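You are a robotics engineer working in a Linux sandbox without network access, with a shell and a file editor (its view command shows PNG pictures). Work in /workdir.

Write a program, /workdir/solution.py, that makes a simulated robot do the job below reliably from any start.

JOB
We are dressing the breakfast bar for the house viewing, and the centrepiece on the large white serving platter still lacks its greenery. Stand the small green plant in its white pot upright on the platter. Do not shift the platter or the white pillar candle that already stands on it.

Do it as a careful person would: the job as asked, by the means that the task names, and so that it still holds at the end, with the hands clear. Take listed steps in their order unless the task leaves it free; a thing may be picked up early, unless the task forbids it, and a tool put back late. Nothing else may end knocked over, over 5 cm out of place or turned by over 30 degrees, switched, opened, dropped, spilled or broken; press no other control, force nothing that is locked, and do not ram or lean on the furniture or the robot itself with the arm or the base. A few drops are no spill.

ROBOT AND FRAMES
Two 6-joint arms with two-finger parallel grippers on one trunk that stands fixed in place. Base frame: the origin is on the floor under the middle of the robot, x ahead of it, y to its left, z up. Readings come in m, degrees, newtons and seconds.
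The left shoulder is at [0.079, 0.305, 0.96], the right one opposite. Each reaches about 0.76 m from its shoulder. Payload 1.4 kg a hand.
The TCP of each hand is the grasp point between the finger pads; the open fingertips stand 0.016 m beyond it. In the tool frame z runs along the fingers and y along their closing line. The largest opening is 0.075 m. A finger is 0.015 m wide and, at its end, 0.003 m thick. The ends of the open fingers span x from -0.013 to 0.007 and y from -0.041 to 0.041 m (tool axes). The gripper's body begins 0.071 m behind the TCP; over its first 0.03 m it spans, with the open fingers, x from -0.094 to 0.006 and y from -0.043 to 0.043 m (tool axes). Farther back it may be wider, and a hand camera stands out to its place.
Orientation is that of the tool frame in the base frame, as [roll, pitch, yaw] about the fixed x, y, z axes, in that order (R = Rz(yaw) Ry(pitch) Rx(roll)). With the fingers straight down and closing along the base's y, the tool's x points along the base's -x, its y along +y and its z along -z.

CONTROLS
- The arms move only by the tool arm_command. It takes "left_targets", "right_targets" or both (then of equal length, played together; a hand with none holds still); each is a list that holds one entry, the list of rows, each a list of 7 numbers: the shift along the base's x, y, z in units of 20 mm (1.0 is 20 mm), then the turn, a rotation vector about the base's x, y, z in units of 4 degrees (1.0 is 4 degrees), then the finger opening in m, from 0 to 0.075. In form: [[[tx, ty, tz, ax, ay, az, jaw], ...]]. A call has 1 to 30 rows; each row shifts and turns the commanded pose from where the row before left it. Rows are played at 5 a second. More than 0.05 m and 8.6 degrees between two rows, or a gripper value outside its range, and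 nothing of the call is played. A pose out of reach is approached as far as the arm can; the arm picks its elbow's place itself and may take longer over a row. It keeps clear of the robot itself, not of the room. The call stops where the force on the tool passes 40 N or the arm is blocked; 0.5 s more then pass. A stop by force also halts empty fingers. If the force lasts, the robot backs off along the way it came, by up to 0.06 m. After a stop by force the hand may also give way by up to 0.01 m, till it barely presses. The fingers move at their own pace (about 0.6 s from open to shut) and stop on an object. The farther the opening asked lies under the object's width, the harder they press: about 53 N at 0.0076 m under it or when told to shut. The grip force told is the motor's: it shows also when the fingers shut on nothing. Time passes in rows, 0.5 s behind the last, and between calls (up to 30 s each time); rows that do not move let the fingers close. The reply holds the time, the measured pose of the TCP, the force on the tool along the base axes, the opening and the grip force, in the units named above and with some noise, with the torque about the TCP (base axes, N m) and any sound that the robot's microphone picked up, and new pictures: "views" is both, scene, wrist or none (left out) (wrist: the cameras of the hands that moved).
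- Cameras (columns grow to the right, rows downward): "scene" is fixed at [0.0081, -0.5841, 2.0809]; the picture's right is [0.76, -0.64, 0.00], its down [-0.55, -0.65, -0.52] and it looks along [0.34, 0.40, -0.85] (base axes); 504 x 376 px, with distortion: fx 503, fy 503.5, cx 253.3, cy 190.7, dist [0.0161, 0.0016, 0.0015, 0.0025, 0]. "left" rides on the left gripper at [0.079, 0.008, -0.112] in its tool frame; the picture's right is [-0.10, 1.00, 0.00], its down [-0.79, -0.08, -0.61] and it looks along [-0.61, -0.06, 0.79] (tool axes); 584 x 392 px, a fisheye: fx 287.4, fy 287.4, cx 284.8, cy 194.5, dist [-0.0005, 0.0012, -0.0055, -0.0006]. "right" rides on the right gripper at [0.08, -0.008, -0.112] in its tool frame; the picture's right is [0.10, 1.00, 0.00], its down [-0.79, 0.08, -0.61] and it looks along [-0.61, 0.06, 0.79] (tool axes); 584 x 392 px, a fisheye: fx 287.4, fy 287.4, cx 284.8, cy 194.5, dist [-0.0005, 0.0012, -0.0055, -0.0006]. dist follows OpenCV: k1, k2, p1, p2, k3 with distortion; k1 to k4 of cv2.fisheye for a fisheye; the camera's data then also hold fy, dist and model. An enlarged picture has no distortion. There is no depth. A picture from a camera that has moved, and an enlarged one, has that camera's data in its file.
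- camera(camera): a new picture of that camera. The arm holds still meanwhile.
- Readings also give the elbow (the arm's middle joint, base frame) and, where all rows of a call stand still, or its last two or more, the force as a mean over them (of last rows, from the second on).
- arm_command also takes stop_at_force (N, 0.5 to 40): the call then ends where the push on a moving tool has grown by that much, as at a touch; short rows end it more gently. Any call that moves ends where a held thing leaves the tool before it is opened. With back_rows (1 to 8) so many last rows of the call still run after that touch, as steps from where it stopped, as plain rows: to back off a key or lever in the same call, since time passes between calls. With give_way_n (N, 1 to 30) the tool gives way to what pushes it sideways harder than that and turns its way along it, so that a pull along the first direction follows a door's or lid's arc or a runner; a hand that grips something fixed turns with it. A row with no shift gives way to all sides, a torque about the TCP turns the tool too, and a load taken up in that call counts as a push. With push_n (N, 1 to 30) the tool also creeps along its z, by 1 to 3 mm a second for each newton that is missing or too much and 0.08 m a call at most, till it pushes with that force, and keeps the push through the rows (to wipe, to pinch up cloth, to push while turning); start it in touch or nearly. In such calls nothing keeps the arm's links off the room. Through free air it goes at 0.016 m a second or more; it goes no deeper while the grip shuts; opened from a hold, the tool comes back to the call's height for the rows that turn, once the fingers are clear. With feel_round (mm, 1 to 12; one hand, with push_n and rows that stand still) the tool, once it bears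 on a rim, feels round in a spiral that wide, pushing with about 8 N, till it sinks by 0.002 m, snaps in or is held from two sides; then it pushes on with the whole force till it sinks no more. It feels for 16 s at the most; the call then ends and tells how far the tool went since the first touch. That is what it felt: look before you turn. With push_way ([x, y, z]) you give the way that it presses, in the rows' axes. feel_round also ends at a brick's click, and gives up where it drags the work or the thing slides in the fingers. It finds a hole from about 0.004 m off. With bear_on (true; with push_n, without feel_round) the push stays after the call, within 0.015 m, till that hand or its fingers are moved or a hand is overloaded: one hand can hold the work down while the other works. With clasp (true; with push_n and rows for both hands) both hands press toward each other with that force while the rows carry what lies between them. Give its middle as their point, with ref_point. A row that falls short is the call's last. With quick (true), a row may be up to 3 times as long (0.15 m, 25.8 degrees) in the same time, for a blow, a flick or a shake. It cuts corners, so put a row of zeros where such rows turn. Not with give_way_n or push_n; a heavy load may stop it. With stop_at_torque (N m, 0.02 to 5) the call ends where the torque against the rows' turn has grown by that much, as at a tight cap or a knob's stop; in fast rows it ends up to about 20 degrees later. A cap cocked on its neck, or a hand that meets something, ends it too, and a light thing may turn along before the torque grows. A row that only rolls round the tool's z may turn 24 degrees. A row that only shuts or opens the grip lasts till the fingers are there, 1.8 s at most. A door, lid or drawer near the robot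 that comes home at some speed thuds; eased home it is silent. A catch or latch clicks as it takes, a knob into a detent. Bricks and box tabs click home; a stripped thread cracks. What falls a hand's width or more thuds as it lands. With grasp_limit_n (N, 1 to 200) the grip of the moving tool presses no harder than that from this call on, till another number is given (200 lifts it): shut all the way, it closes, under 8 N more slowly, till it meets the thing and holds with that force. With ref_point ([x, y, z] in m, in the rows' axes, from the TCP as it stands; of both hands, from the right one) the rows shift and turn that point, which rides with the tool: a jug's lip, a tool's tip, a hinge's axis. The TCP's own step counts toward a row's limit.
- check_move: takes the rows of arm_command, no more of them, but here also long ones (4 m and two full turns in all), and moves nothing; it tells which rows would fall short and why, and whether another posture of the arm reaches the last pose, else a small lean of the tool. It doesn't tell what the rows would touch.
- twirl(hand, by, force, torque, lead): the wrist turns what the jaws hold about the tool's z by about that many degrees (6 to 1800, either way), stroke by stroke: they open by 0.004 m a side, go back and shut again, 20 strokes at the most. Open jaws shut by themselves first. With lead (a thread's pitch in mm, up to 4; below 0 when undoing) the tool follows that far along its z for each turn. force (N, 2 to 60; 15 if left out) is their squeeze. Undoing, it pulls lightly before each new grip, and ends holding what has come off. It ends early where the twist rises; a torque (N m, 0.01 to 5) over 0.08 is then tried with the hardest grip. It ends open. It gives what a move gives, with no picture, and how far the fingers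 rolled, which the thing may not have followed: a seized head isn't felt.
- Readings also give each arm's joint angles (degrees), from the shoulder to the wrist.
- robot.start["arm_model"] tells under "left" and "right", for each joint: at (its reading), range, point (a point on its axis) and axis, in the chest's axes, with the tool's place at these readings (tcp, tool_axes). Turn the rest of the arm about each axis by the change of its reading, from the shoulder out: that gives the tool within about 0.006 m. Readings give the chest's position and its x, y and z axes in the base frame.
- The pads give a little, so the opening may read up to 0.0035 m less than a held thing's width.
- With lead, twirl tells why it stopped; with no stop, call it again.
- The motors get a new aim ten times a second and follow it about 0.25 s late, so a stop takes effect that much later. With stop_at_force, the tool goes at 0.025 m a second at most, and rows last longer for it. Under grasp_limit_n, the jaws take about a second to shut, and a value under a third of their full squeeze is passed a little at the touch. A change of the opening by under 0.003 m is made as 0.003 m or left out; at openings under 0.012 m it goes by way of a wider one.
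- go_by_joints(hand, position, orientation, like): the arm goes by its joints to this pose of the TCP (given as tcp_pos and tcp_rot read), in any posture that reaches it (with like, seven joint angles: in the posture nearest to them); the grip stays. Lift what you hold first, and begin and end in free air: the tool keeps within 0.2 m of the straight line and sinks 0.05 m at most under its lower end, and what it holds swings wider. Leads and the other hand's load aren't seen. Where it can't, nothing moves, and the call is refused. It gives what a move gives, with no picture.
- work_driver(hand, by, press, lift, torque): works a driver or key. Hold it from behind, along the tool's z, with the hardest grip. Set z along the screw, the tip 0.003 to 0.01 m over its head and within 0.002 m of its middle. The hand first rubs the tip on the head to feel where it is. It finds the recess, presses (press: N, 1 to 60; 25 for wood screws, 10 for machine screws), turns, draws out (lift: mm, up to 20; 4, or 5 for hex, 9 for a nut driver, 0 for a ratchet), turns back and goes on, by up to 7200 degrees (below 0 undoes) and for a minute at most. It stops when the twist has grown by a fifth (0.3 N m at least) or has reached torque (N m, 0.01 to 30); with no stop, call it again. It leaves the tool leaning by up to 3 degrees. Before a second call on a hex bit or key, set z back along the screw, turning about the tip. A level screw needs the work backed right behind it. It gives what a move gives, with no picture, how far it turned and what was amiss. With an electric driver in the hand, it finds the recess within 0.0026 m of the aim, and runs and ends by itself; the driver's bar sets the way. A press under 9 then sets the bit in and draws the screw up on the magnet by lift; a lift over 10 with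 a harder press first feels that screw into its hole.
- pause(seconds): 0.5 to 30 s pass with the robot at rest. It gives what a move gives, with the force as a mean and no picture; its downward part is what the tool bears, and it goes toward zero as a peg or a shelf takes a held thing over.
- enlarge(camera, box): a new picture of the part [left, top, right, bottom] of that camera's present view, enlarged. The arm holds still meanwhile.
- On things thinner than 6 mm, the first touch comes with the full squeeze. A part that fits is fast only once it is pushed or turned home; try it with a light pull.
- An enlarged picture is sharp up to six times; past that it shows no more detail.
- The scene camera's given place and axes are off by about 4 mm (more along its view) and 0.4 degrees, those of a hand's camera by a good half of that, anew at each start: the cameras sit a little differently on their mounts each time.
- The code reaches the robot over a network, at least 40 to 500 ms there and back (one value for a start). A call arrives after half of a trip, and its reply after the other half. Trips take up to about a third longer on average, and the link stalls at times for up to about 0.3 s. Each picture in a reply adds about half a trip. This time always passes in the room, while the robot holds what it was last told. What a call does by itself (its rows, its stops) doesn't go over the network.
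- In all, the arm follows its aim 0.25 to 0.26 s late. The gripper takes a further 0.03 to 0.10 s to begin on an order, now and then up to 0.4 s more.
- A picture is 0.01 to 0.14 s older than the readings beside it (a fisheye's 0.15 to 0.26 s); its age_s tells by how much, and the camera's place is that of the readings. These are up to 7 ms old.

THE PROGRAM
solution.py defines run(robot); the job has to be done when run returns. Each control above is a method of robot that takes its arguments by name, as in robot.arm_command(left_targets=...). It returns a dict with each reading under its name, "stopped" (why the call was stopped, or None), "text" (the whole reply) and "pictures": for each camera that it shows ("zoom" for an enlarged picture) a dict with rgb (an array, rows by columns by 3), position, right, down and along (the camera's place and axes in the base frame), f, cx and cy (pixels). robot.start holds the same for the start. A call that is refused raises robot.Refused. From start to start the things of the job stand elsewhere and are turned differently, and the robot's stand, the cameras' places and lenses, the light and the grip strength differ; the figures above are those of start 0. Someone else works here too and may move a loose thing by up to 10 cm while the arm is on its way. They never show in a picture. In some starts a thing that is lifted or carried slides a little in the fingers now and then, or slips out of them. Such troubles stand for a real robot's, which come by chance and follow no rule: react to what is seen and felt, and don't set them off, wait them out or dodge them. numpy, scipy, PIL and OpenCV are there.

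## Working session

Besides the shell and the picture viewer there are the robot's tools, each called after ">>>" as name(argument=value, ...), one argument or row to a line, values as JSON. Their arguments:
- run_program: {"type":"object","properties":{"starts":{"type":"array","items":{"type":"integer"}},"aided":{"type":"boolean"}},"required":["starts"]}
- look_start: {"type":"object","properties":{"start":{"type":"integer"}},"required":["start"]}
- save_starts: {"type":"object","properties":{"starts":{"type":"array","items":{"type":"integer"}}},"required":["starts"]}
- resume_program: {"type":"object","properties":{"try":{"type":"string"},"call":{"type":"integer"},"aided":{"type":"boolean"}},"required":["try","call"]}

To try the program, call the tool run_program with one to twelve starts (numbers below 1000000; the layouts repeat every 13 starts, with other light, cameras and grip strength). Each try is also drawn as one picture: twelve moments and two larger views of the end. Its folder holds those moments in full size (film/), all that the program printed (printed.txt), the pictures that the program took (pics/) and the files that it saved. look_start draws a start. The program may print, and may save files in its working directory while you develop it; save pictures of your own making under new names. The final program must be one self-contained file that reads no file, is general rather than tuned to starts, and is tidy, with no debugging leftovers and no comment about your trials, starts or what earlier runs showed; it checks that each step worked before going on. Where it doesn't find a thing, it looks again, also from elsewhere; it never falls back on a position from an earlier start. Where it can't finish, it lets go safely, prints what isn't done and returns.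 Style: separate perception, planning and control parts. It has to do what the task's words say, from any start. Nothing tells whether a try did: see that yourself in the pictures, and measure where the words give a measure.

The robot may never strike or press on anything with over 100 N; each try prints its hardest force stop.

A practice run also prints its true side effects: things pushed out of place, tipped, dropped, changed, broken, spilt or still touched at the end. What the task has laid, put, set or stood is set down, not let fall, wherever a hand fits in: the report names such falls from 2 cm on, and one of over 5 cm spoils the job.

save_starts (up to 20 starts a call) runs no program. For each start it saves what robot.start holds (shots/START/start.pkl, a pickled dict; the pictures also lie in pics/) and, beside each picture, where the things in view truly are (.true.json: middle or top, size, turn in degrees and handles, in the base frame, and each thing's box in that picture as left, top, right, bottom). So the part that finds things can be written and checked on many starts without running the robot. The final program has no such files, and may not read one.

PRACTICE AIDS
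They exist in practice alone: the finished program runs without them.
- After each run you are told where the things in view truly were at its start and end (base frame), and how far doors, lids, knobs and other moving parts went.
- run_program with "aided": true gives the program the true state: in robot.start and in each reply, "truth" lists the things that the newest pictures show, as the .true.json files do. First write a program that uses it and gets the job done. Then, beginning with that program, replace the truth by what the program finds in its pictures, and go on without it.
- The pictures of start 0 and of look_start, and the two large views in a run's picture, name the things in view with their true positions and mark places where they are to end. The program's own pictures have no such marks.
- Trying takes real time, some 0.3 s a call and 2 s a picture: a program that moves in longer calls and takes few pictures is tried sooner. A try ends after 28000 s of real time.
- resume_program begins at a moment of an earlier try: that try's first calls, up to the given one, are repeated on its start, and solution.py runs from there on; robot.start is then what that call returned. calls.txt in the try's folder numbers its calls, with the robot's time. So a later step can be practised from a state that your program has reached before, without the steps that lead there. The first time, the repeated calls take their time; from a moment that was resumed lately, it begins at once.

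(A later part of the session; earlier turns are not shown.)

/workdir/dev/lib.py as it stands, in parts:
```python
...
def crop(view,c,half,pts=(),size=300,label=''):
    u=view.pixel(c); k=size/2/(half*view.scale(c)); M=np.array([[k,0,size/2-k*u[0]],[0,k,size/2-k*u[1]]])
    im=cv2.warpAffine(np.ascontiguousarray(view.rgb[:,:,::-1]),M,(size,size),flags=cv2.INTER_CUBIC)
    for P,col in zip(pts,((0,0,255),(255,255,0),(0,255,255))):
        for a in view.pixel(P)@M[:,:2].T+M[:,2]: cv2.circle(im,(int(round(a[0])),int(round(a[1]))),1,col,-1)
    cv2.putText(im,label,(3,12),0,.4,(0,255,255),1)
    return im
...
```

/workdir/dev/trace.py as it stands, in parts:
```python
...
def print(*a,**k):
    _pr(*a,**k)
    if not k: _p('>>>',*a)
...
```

```bash
cd /workdir; md5sum solution.py; ls runs | tail -30; for s in 081_start4004 082_start4012 082_start4013 082_start4015 082_start4017; do echo == $s; cat runs/$s/printed.txt | head -20; ls runs/$s; done
```

```text
fa50df1b2ccc87b6ccb65b3ba32e652c  solution.py
076_start313
076_start326
076_start339
078_start3017
079_start3017
080_start3017
081_start4000
081_start4001
081_start4002
081_start4003
081_start4004
081_start4005
081_start4006
081_start4007
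081_start4008
081_start4009
081_start4010
081_start4011
082_start4012
082_start4013
082_start4014
082_start4015
082_start4016
082_start4017
082_start4018
082_start4019
082_start4020
082_start4021
082_start4022
082_start4023
== 081_start4004
Trying again: the plant is not where it was seen.
Done: the plant stands on the platter.
calls.txt
film
film.png
pics
printed.txt
solution.py
== 082_start4012
Done: the plant stands on the platter.
calls.txt
film
film.png
pics
printed.txt
solution.py
== 082_start4013
Done: the plant stands on the platter.
calls.txt
film
film.png
pics
printed.txt
solution.py
== 082_start4015
Trying again: the plant is not where it was seen.
Done: the plant stands on the platter.
calls.txt
film
film.png
pics
printed.txt
solution.py
== 082_start4017
Trying again: the plant is not where it was seen.
Done: the plant stands on the platter.
calls.txt
film
film.png
pics
printed.txt
solution.py
```

View /workdir/runs/082_start4015/film.png

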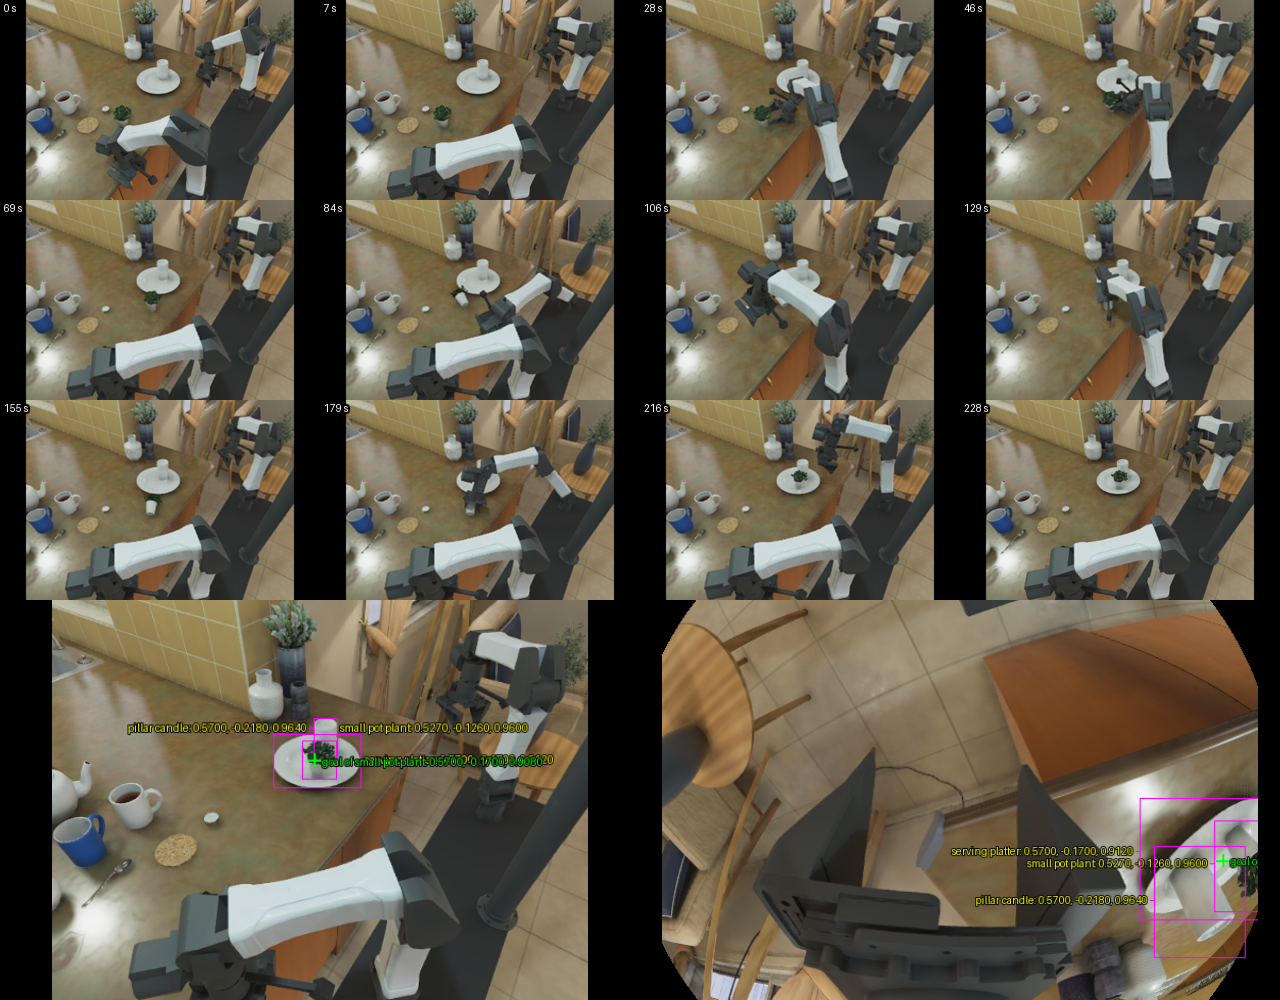

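View /workdir/runs/082_start4013/film.png

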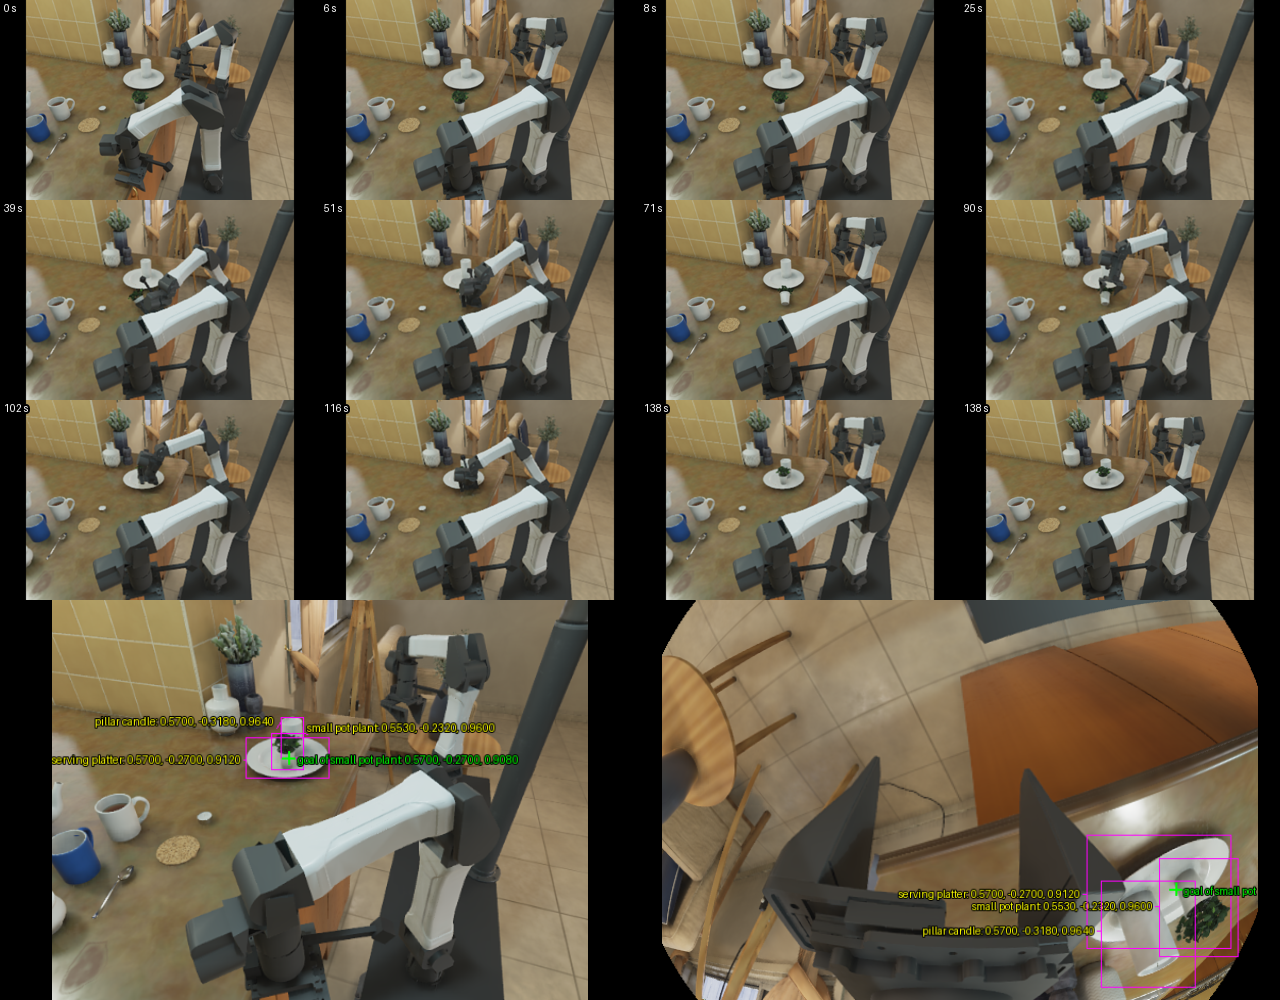

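View /workdir/runs/082_start4012/film.png

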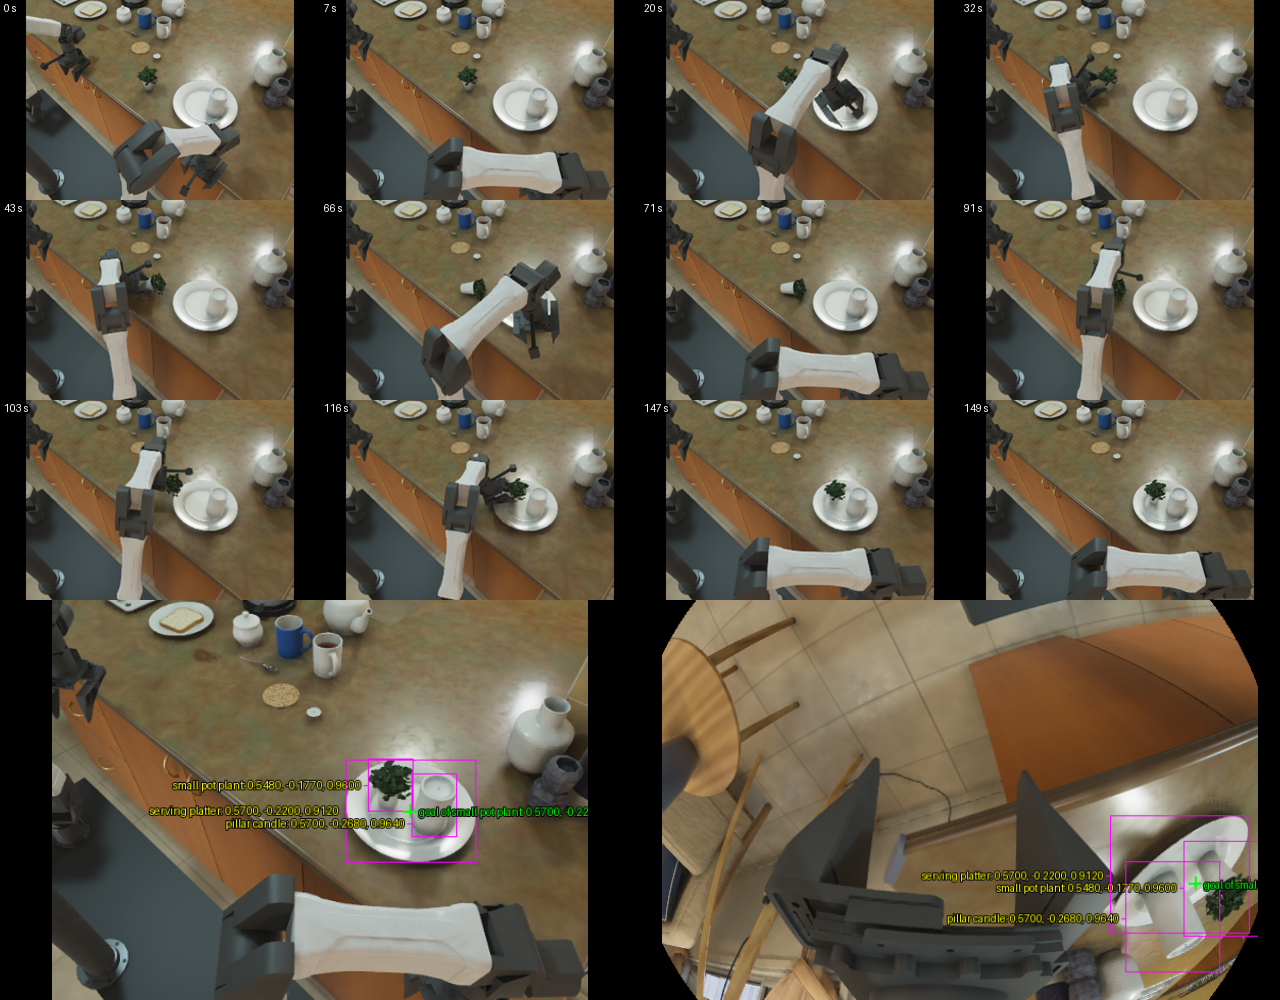

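View /workdir/runs/081_start4004/film.png

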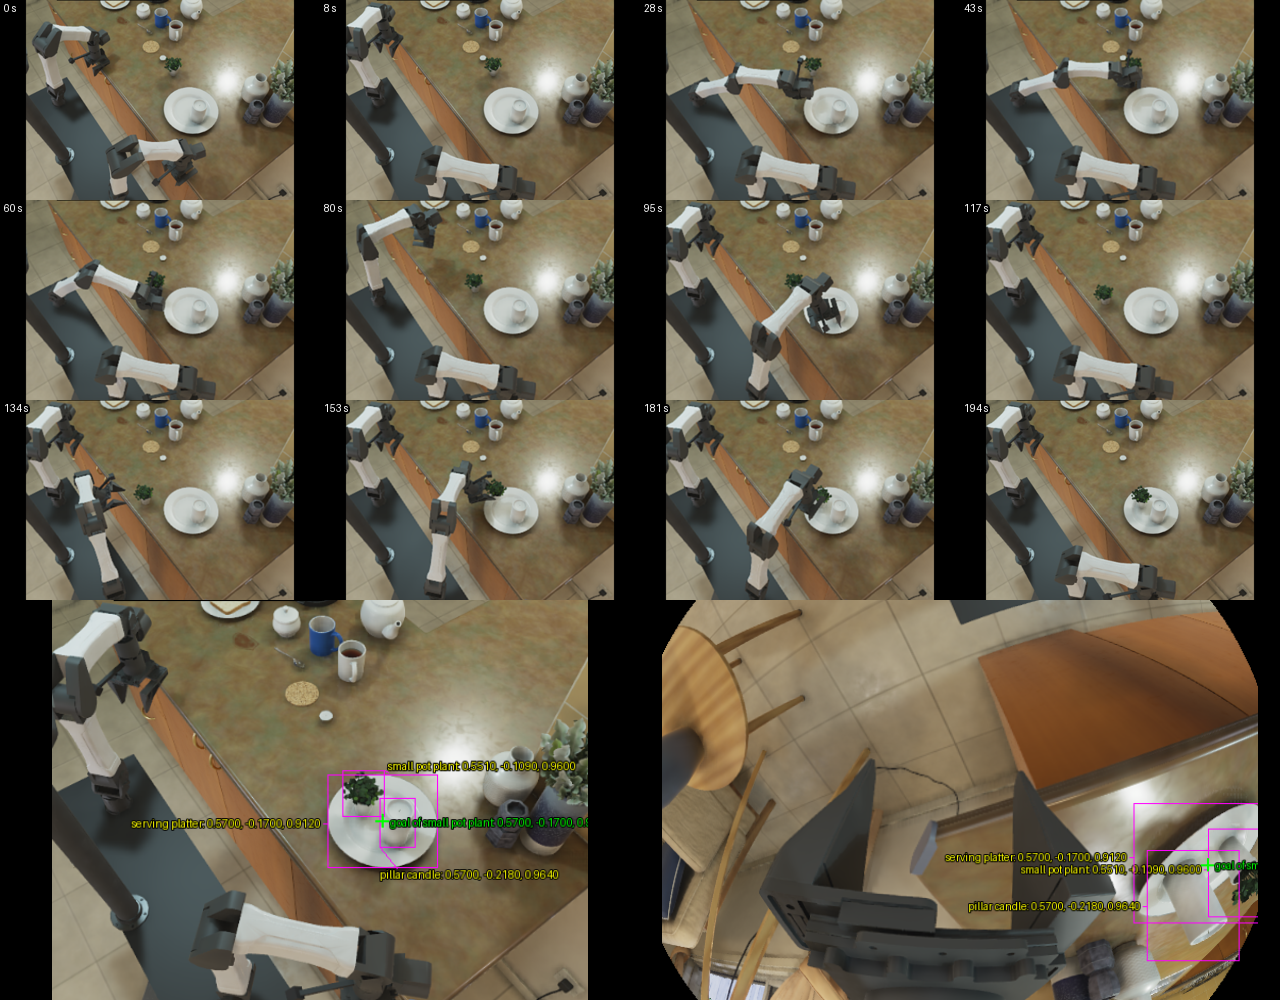

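View /workdir/runs/082_start4017/film.png

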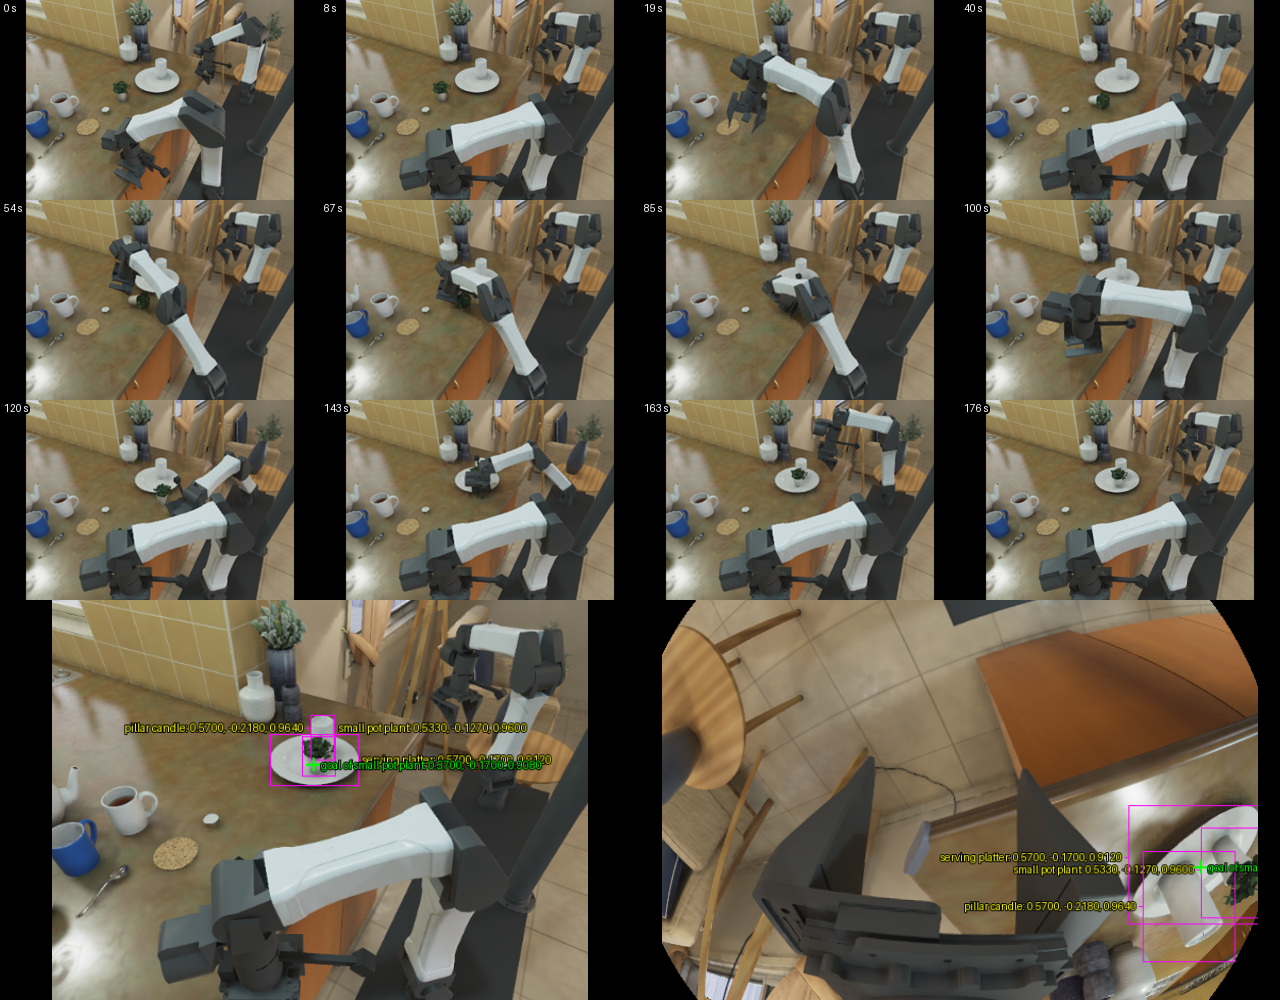

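```bash
cd /workdir; cut -c1-170 runs/082_start4015/calls.txt | sed -n 25,60p; ls runs/082_start4015/pics | grep png | tr '\n' ' '; echo; for d in runs/081_* runs/082_*; do echo $d $(wc -l < $d/calls.txt) $(tail -1 $d/printed.txt); done
```

```text
25 44.6 s arm_command
26 46.1 s arm_command
27 46.3 s camera
28 48.2 s arm_command
29 51.1 s arm_command
30 53.2 s arm_command
31 56.5 s arm_command
32 63.3 s arm_command
33 68.6 s arm_command
34 68.8 s camera
35 69.2 s enlarge
36 77.0 s arm_command
37 83.5 s arm_command
38 83.8 s camera
39 84.1 s enlarge
40 91.4 s arm_command
41 97.7 s arm_command
42 97.9 s camera
43 98.3 s enlarge
44 105.9 s arm_command
45 109.8 s arm_command
46 110.0 s camera
47 110.3 s enlarge
48 113.7 s arm_command
49 113.9 s camera
50 114.2 s enlarge
51 118.5 s arm_command
52 118.8 s camera
53 120.8 s arm_command
54 121.9 s arm_command
55 124.0 s arm_command
56 124.2 s camera
57 126.3 s arm_command
58 126.5 s camera
59 129.4 s arm_command
60 129.6 s camera
000_left.png 000_right.png 000_scene.png 004_scene.png 005_zoom.png 006_scene.png 007_zoom.png 008_scene.png 012_left.png 013_zoom.png 016_left.png 019_left.png 022_left.png 024_left.png 027_left.png 029_left.png 033_left.png 043_scene.png 044_zoom.png 049_right.png 050_zoom.png 055_scene.png 056_zoom.png 060_left.png 061_zoom.png 064_left.png 065_zoom.png 067_left.png 072_left.png 074_left.png 077_left.png 079_left.png 082_left.png 092_scene.png 093_zoom.png 097_right.png 098_zoom.png 100_right.png 104_right.png 106_right.png 108_right.png 110_right.png 112_right.png 114_right.png 115_right.png 117_right.png 118_right.png 122_right.png 130_right.png 131_right.png 132_zoom.png 133_right.png 134_zoom.png 138_scene.png 139_zoom.png 
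runs/081_start4000 50 Done: the plant stands on the platter.
runs/081_start4001 52 Done: the plant stands on the platter.
runs/081_start4002 81 Done: the plant stands on the platter.
runs/081_start4003 53 Done: the plant stands on the platter.
runs/081_start4004 86 Done: the plant stands on the platter.
runs/081_start4005 58 Done: the plant stands on the platter.
runs/081_start4006 49 Done: the plant stands on the platter.
runs/081_start4007 48 Done: the plant stands on the platter.
runs/081_start4008 55 Done: the plant stands on the platter.
runs/081_start4009 52 Done: the plant stands on the platter.
runs/081_start4010 84 Done: the plant stands on the platter.
runs/081_start4011 71 Done: the plant stands on the platter.
runs/082_start4012 71 Done: the plant stands on the platter.
runs/082_start4013 76 Done: the plant stands on the platter.
runs/082_start4014 51 Done: the plant stands on the platter.
runs/082_start4015 113 Done: the plant stands on the platter.
runs/082_start4016 50 Done: the plant stands on the platter.
runs/082_start4017 83 Done: the plant stands on the platter.
runs/082_start4018 53 Done: the plant stands on the platter.
runs/082_start4019 51 Done: the plant stands on the platter.
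runs/082_start4020 49 Done: the plant stands on the platter.
runs/082_start4021 52 Done: the plant stands on the platter.
runs/082_start4022 50 Done: the plant stands on the platter.
runs/082_start4023 52 Done: the plant stands on the platter.
```

```bash
cd /workdir; python3 - <<'E'
from PIL import Image, ImageDraw
ims=[Image.open(f'runs/081_start{s}/film.png').convert('RGB').crop((0,0,1280,600)) for s in (4002,4010,4011)]
o=Image.new('RGB',(1280,1800))
for i,m in enumerate(ims): o.paste(m,(0,600*i))
o.save('dev/t.png')
import os
print(sorted(f for f in os.listdir('runs/082_start4017/pics') if f.endswith('png'))[:20])
E
sed -n 1,20p runs/082_start4017/calls.txt
```

```text
['000_left.png', '000_right.png', '000_scene.png', '004_scene.png', '005_zoom.png', '006_scene.png', '007_zoom.png', '008_scene.png', '013_left.png', '014_zoom.png', '019_scene.png', '020_zoom.png', '024_left.png', '026_zoom.png', '029_left.png', '035_left.png', '037_left.png', '040_left.png', '042_left.png', '045_left.png']
1 3.1 s arm_command
2 6.2 s arm_command
3 6.7 s camera
4 7.2 s enlarge
5 7.7 s camera
6 8.1 s enlarge
7 9.0 s camera
8 19.3 s arm_command
9 25.8 s arm_command
10 26.1 s camera
11 26.5 s enlarge
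12 33.9 s arm_command
13 40.0 s arm_command
14 40.3 s camera
15 40.7 s enlarge
16 49.1 s arm_command
17 53.9 s arm_command
18 54.1 s camera
19 54.6 s enlarge
20 60.1 s arm_command
```

View /workdir/dev/t.png

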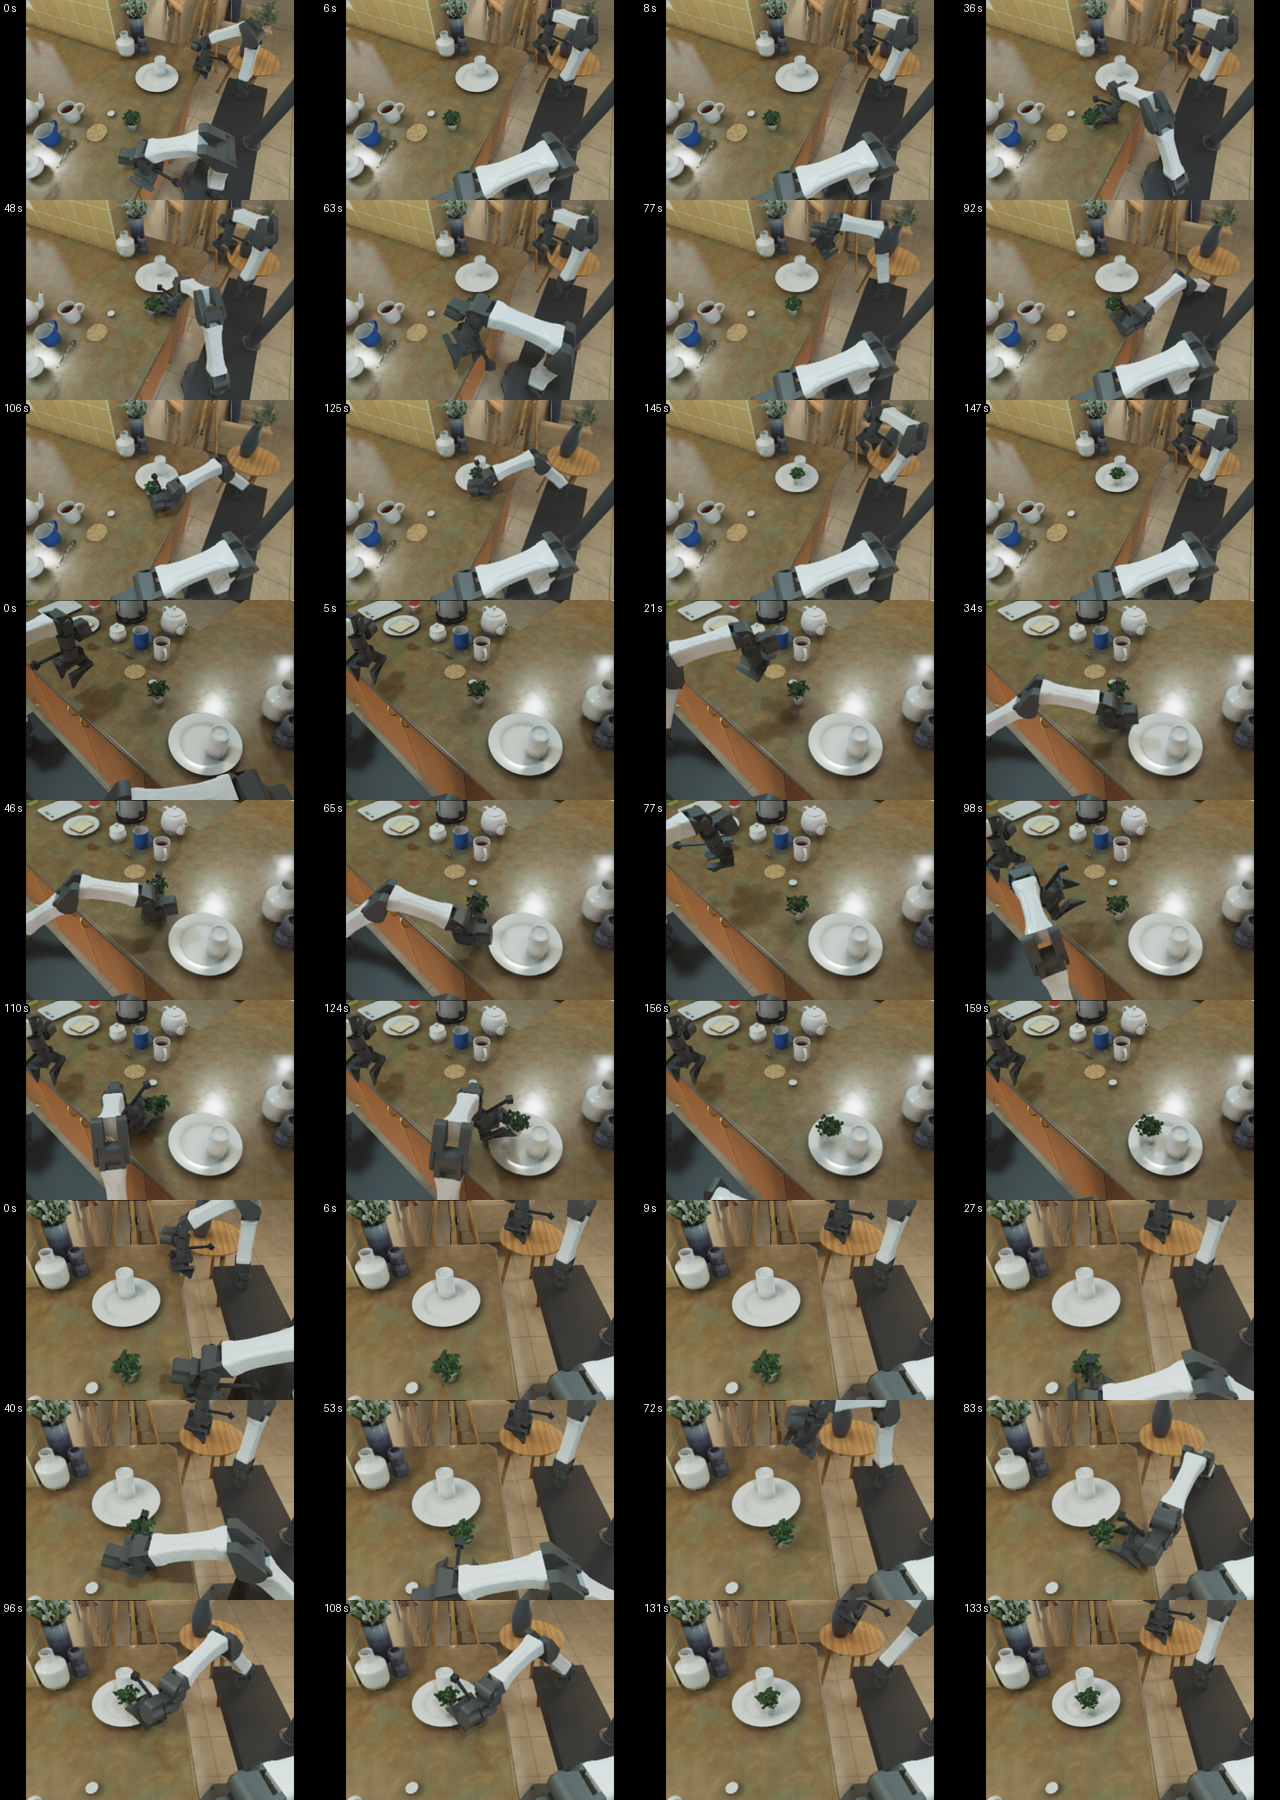

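```bash
cd /workdir; python3 - <<'E'
from PIL import Image
P=['082_start4015/pics/043_scene.png','082_start4015/pics/049_right.png','082_start4015/pics/055_scene.png','082_start4017/pics/008_scene.png','082_start4017/pics/013_left.png','082_start4017/pics/019_scene.png']
o=Image.new('RGB',(3*584,2*400))
for i,p in enumerate(P): o.paste(Image.open('runs/'+p).convert('RGB'),(584*(i%3),400*(i//3)))
o.save('dev/t.png')
E
md5sum solution.py runs/082_start4023/solution.py runs/081_start4000/solution.py; grep -n -i -E "truth|open\(|pickle|\.save\(|imwrite" solution.py | head; wc -l solution.py
```

```text
fa50df1b2ccc87b6ccb65b3ba32e652c  solution.py
fa50df1b2ccc87b6ccb65b3ba32e652c  runs/082_start4023/solution.py
fa50df1b2ccc87b6ccb65b3ba32e652c  runs/081_start4000/solution.py
1691 solution.py
```

View /workdir/dev/t.png

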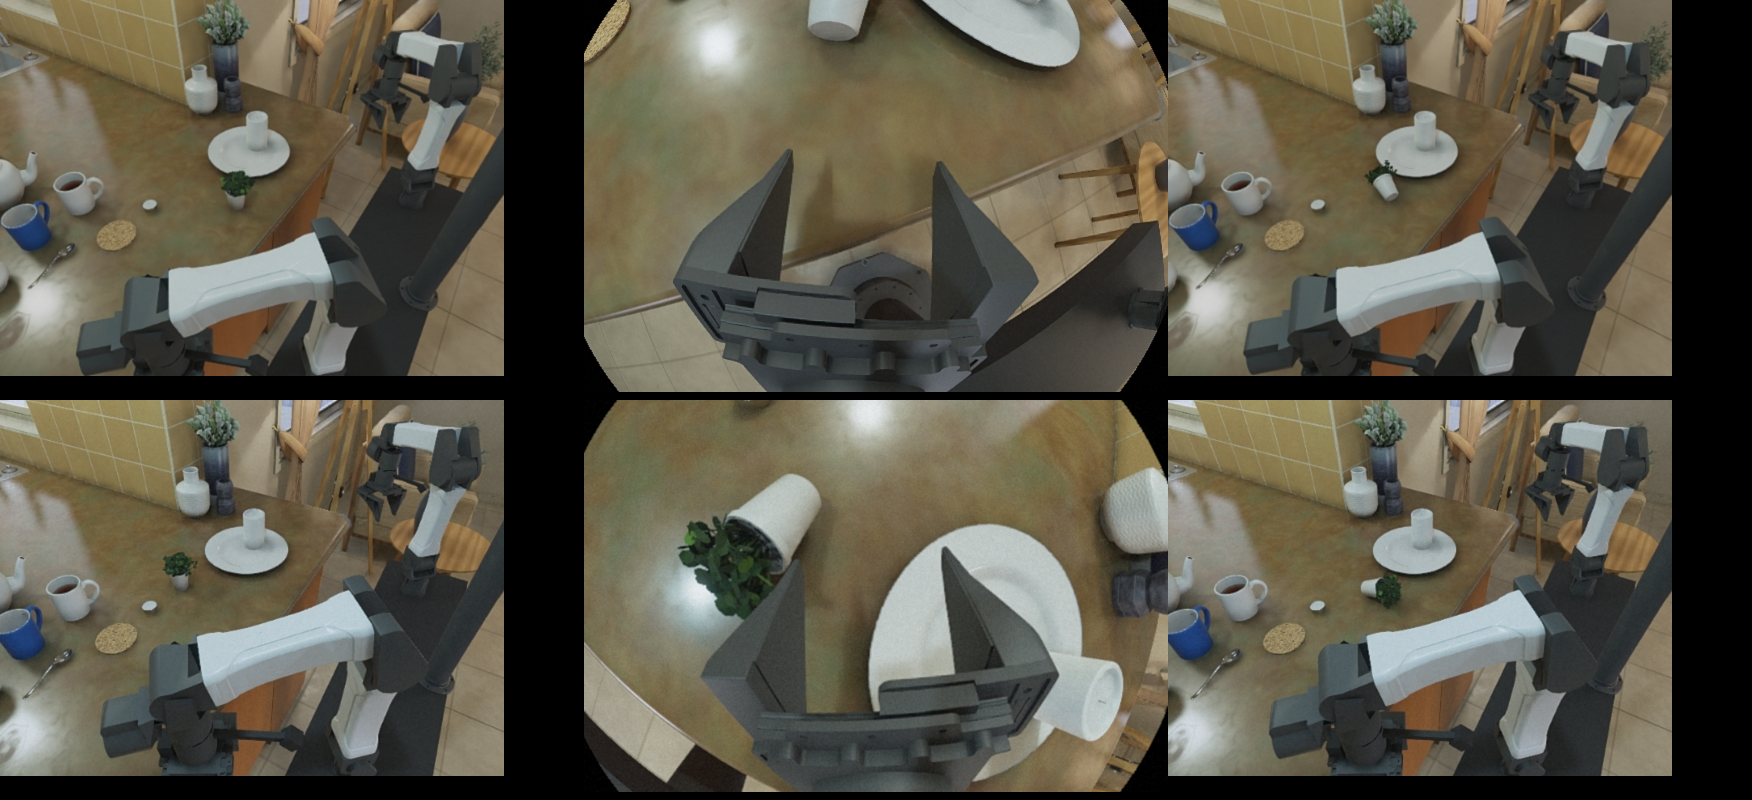

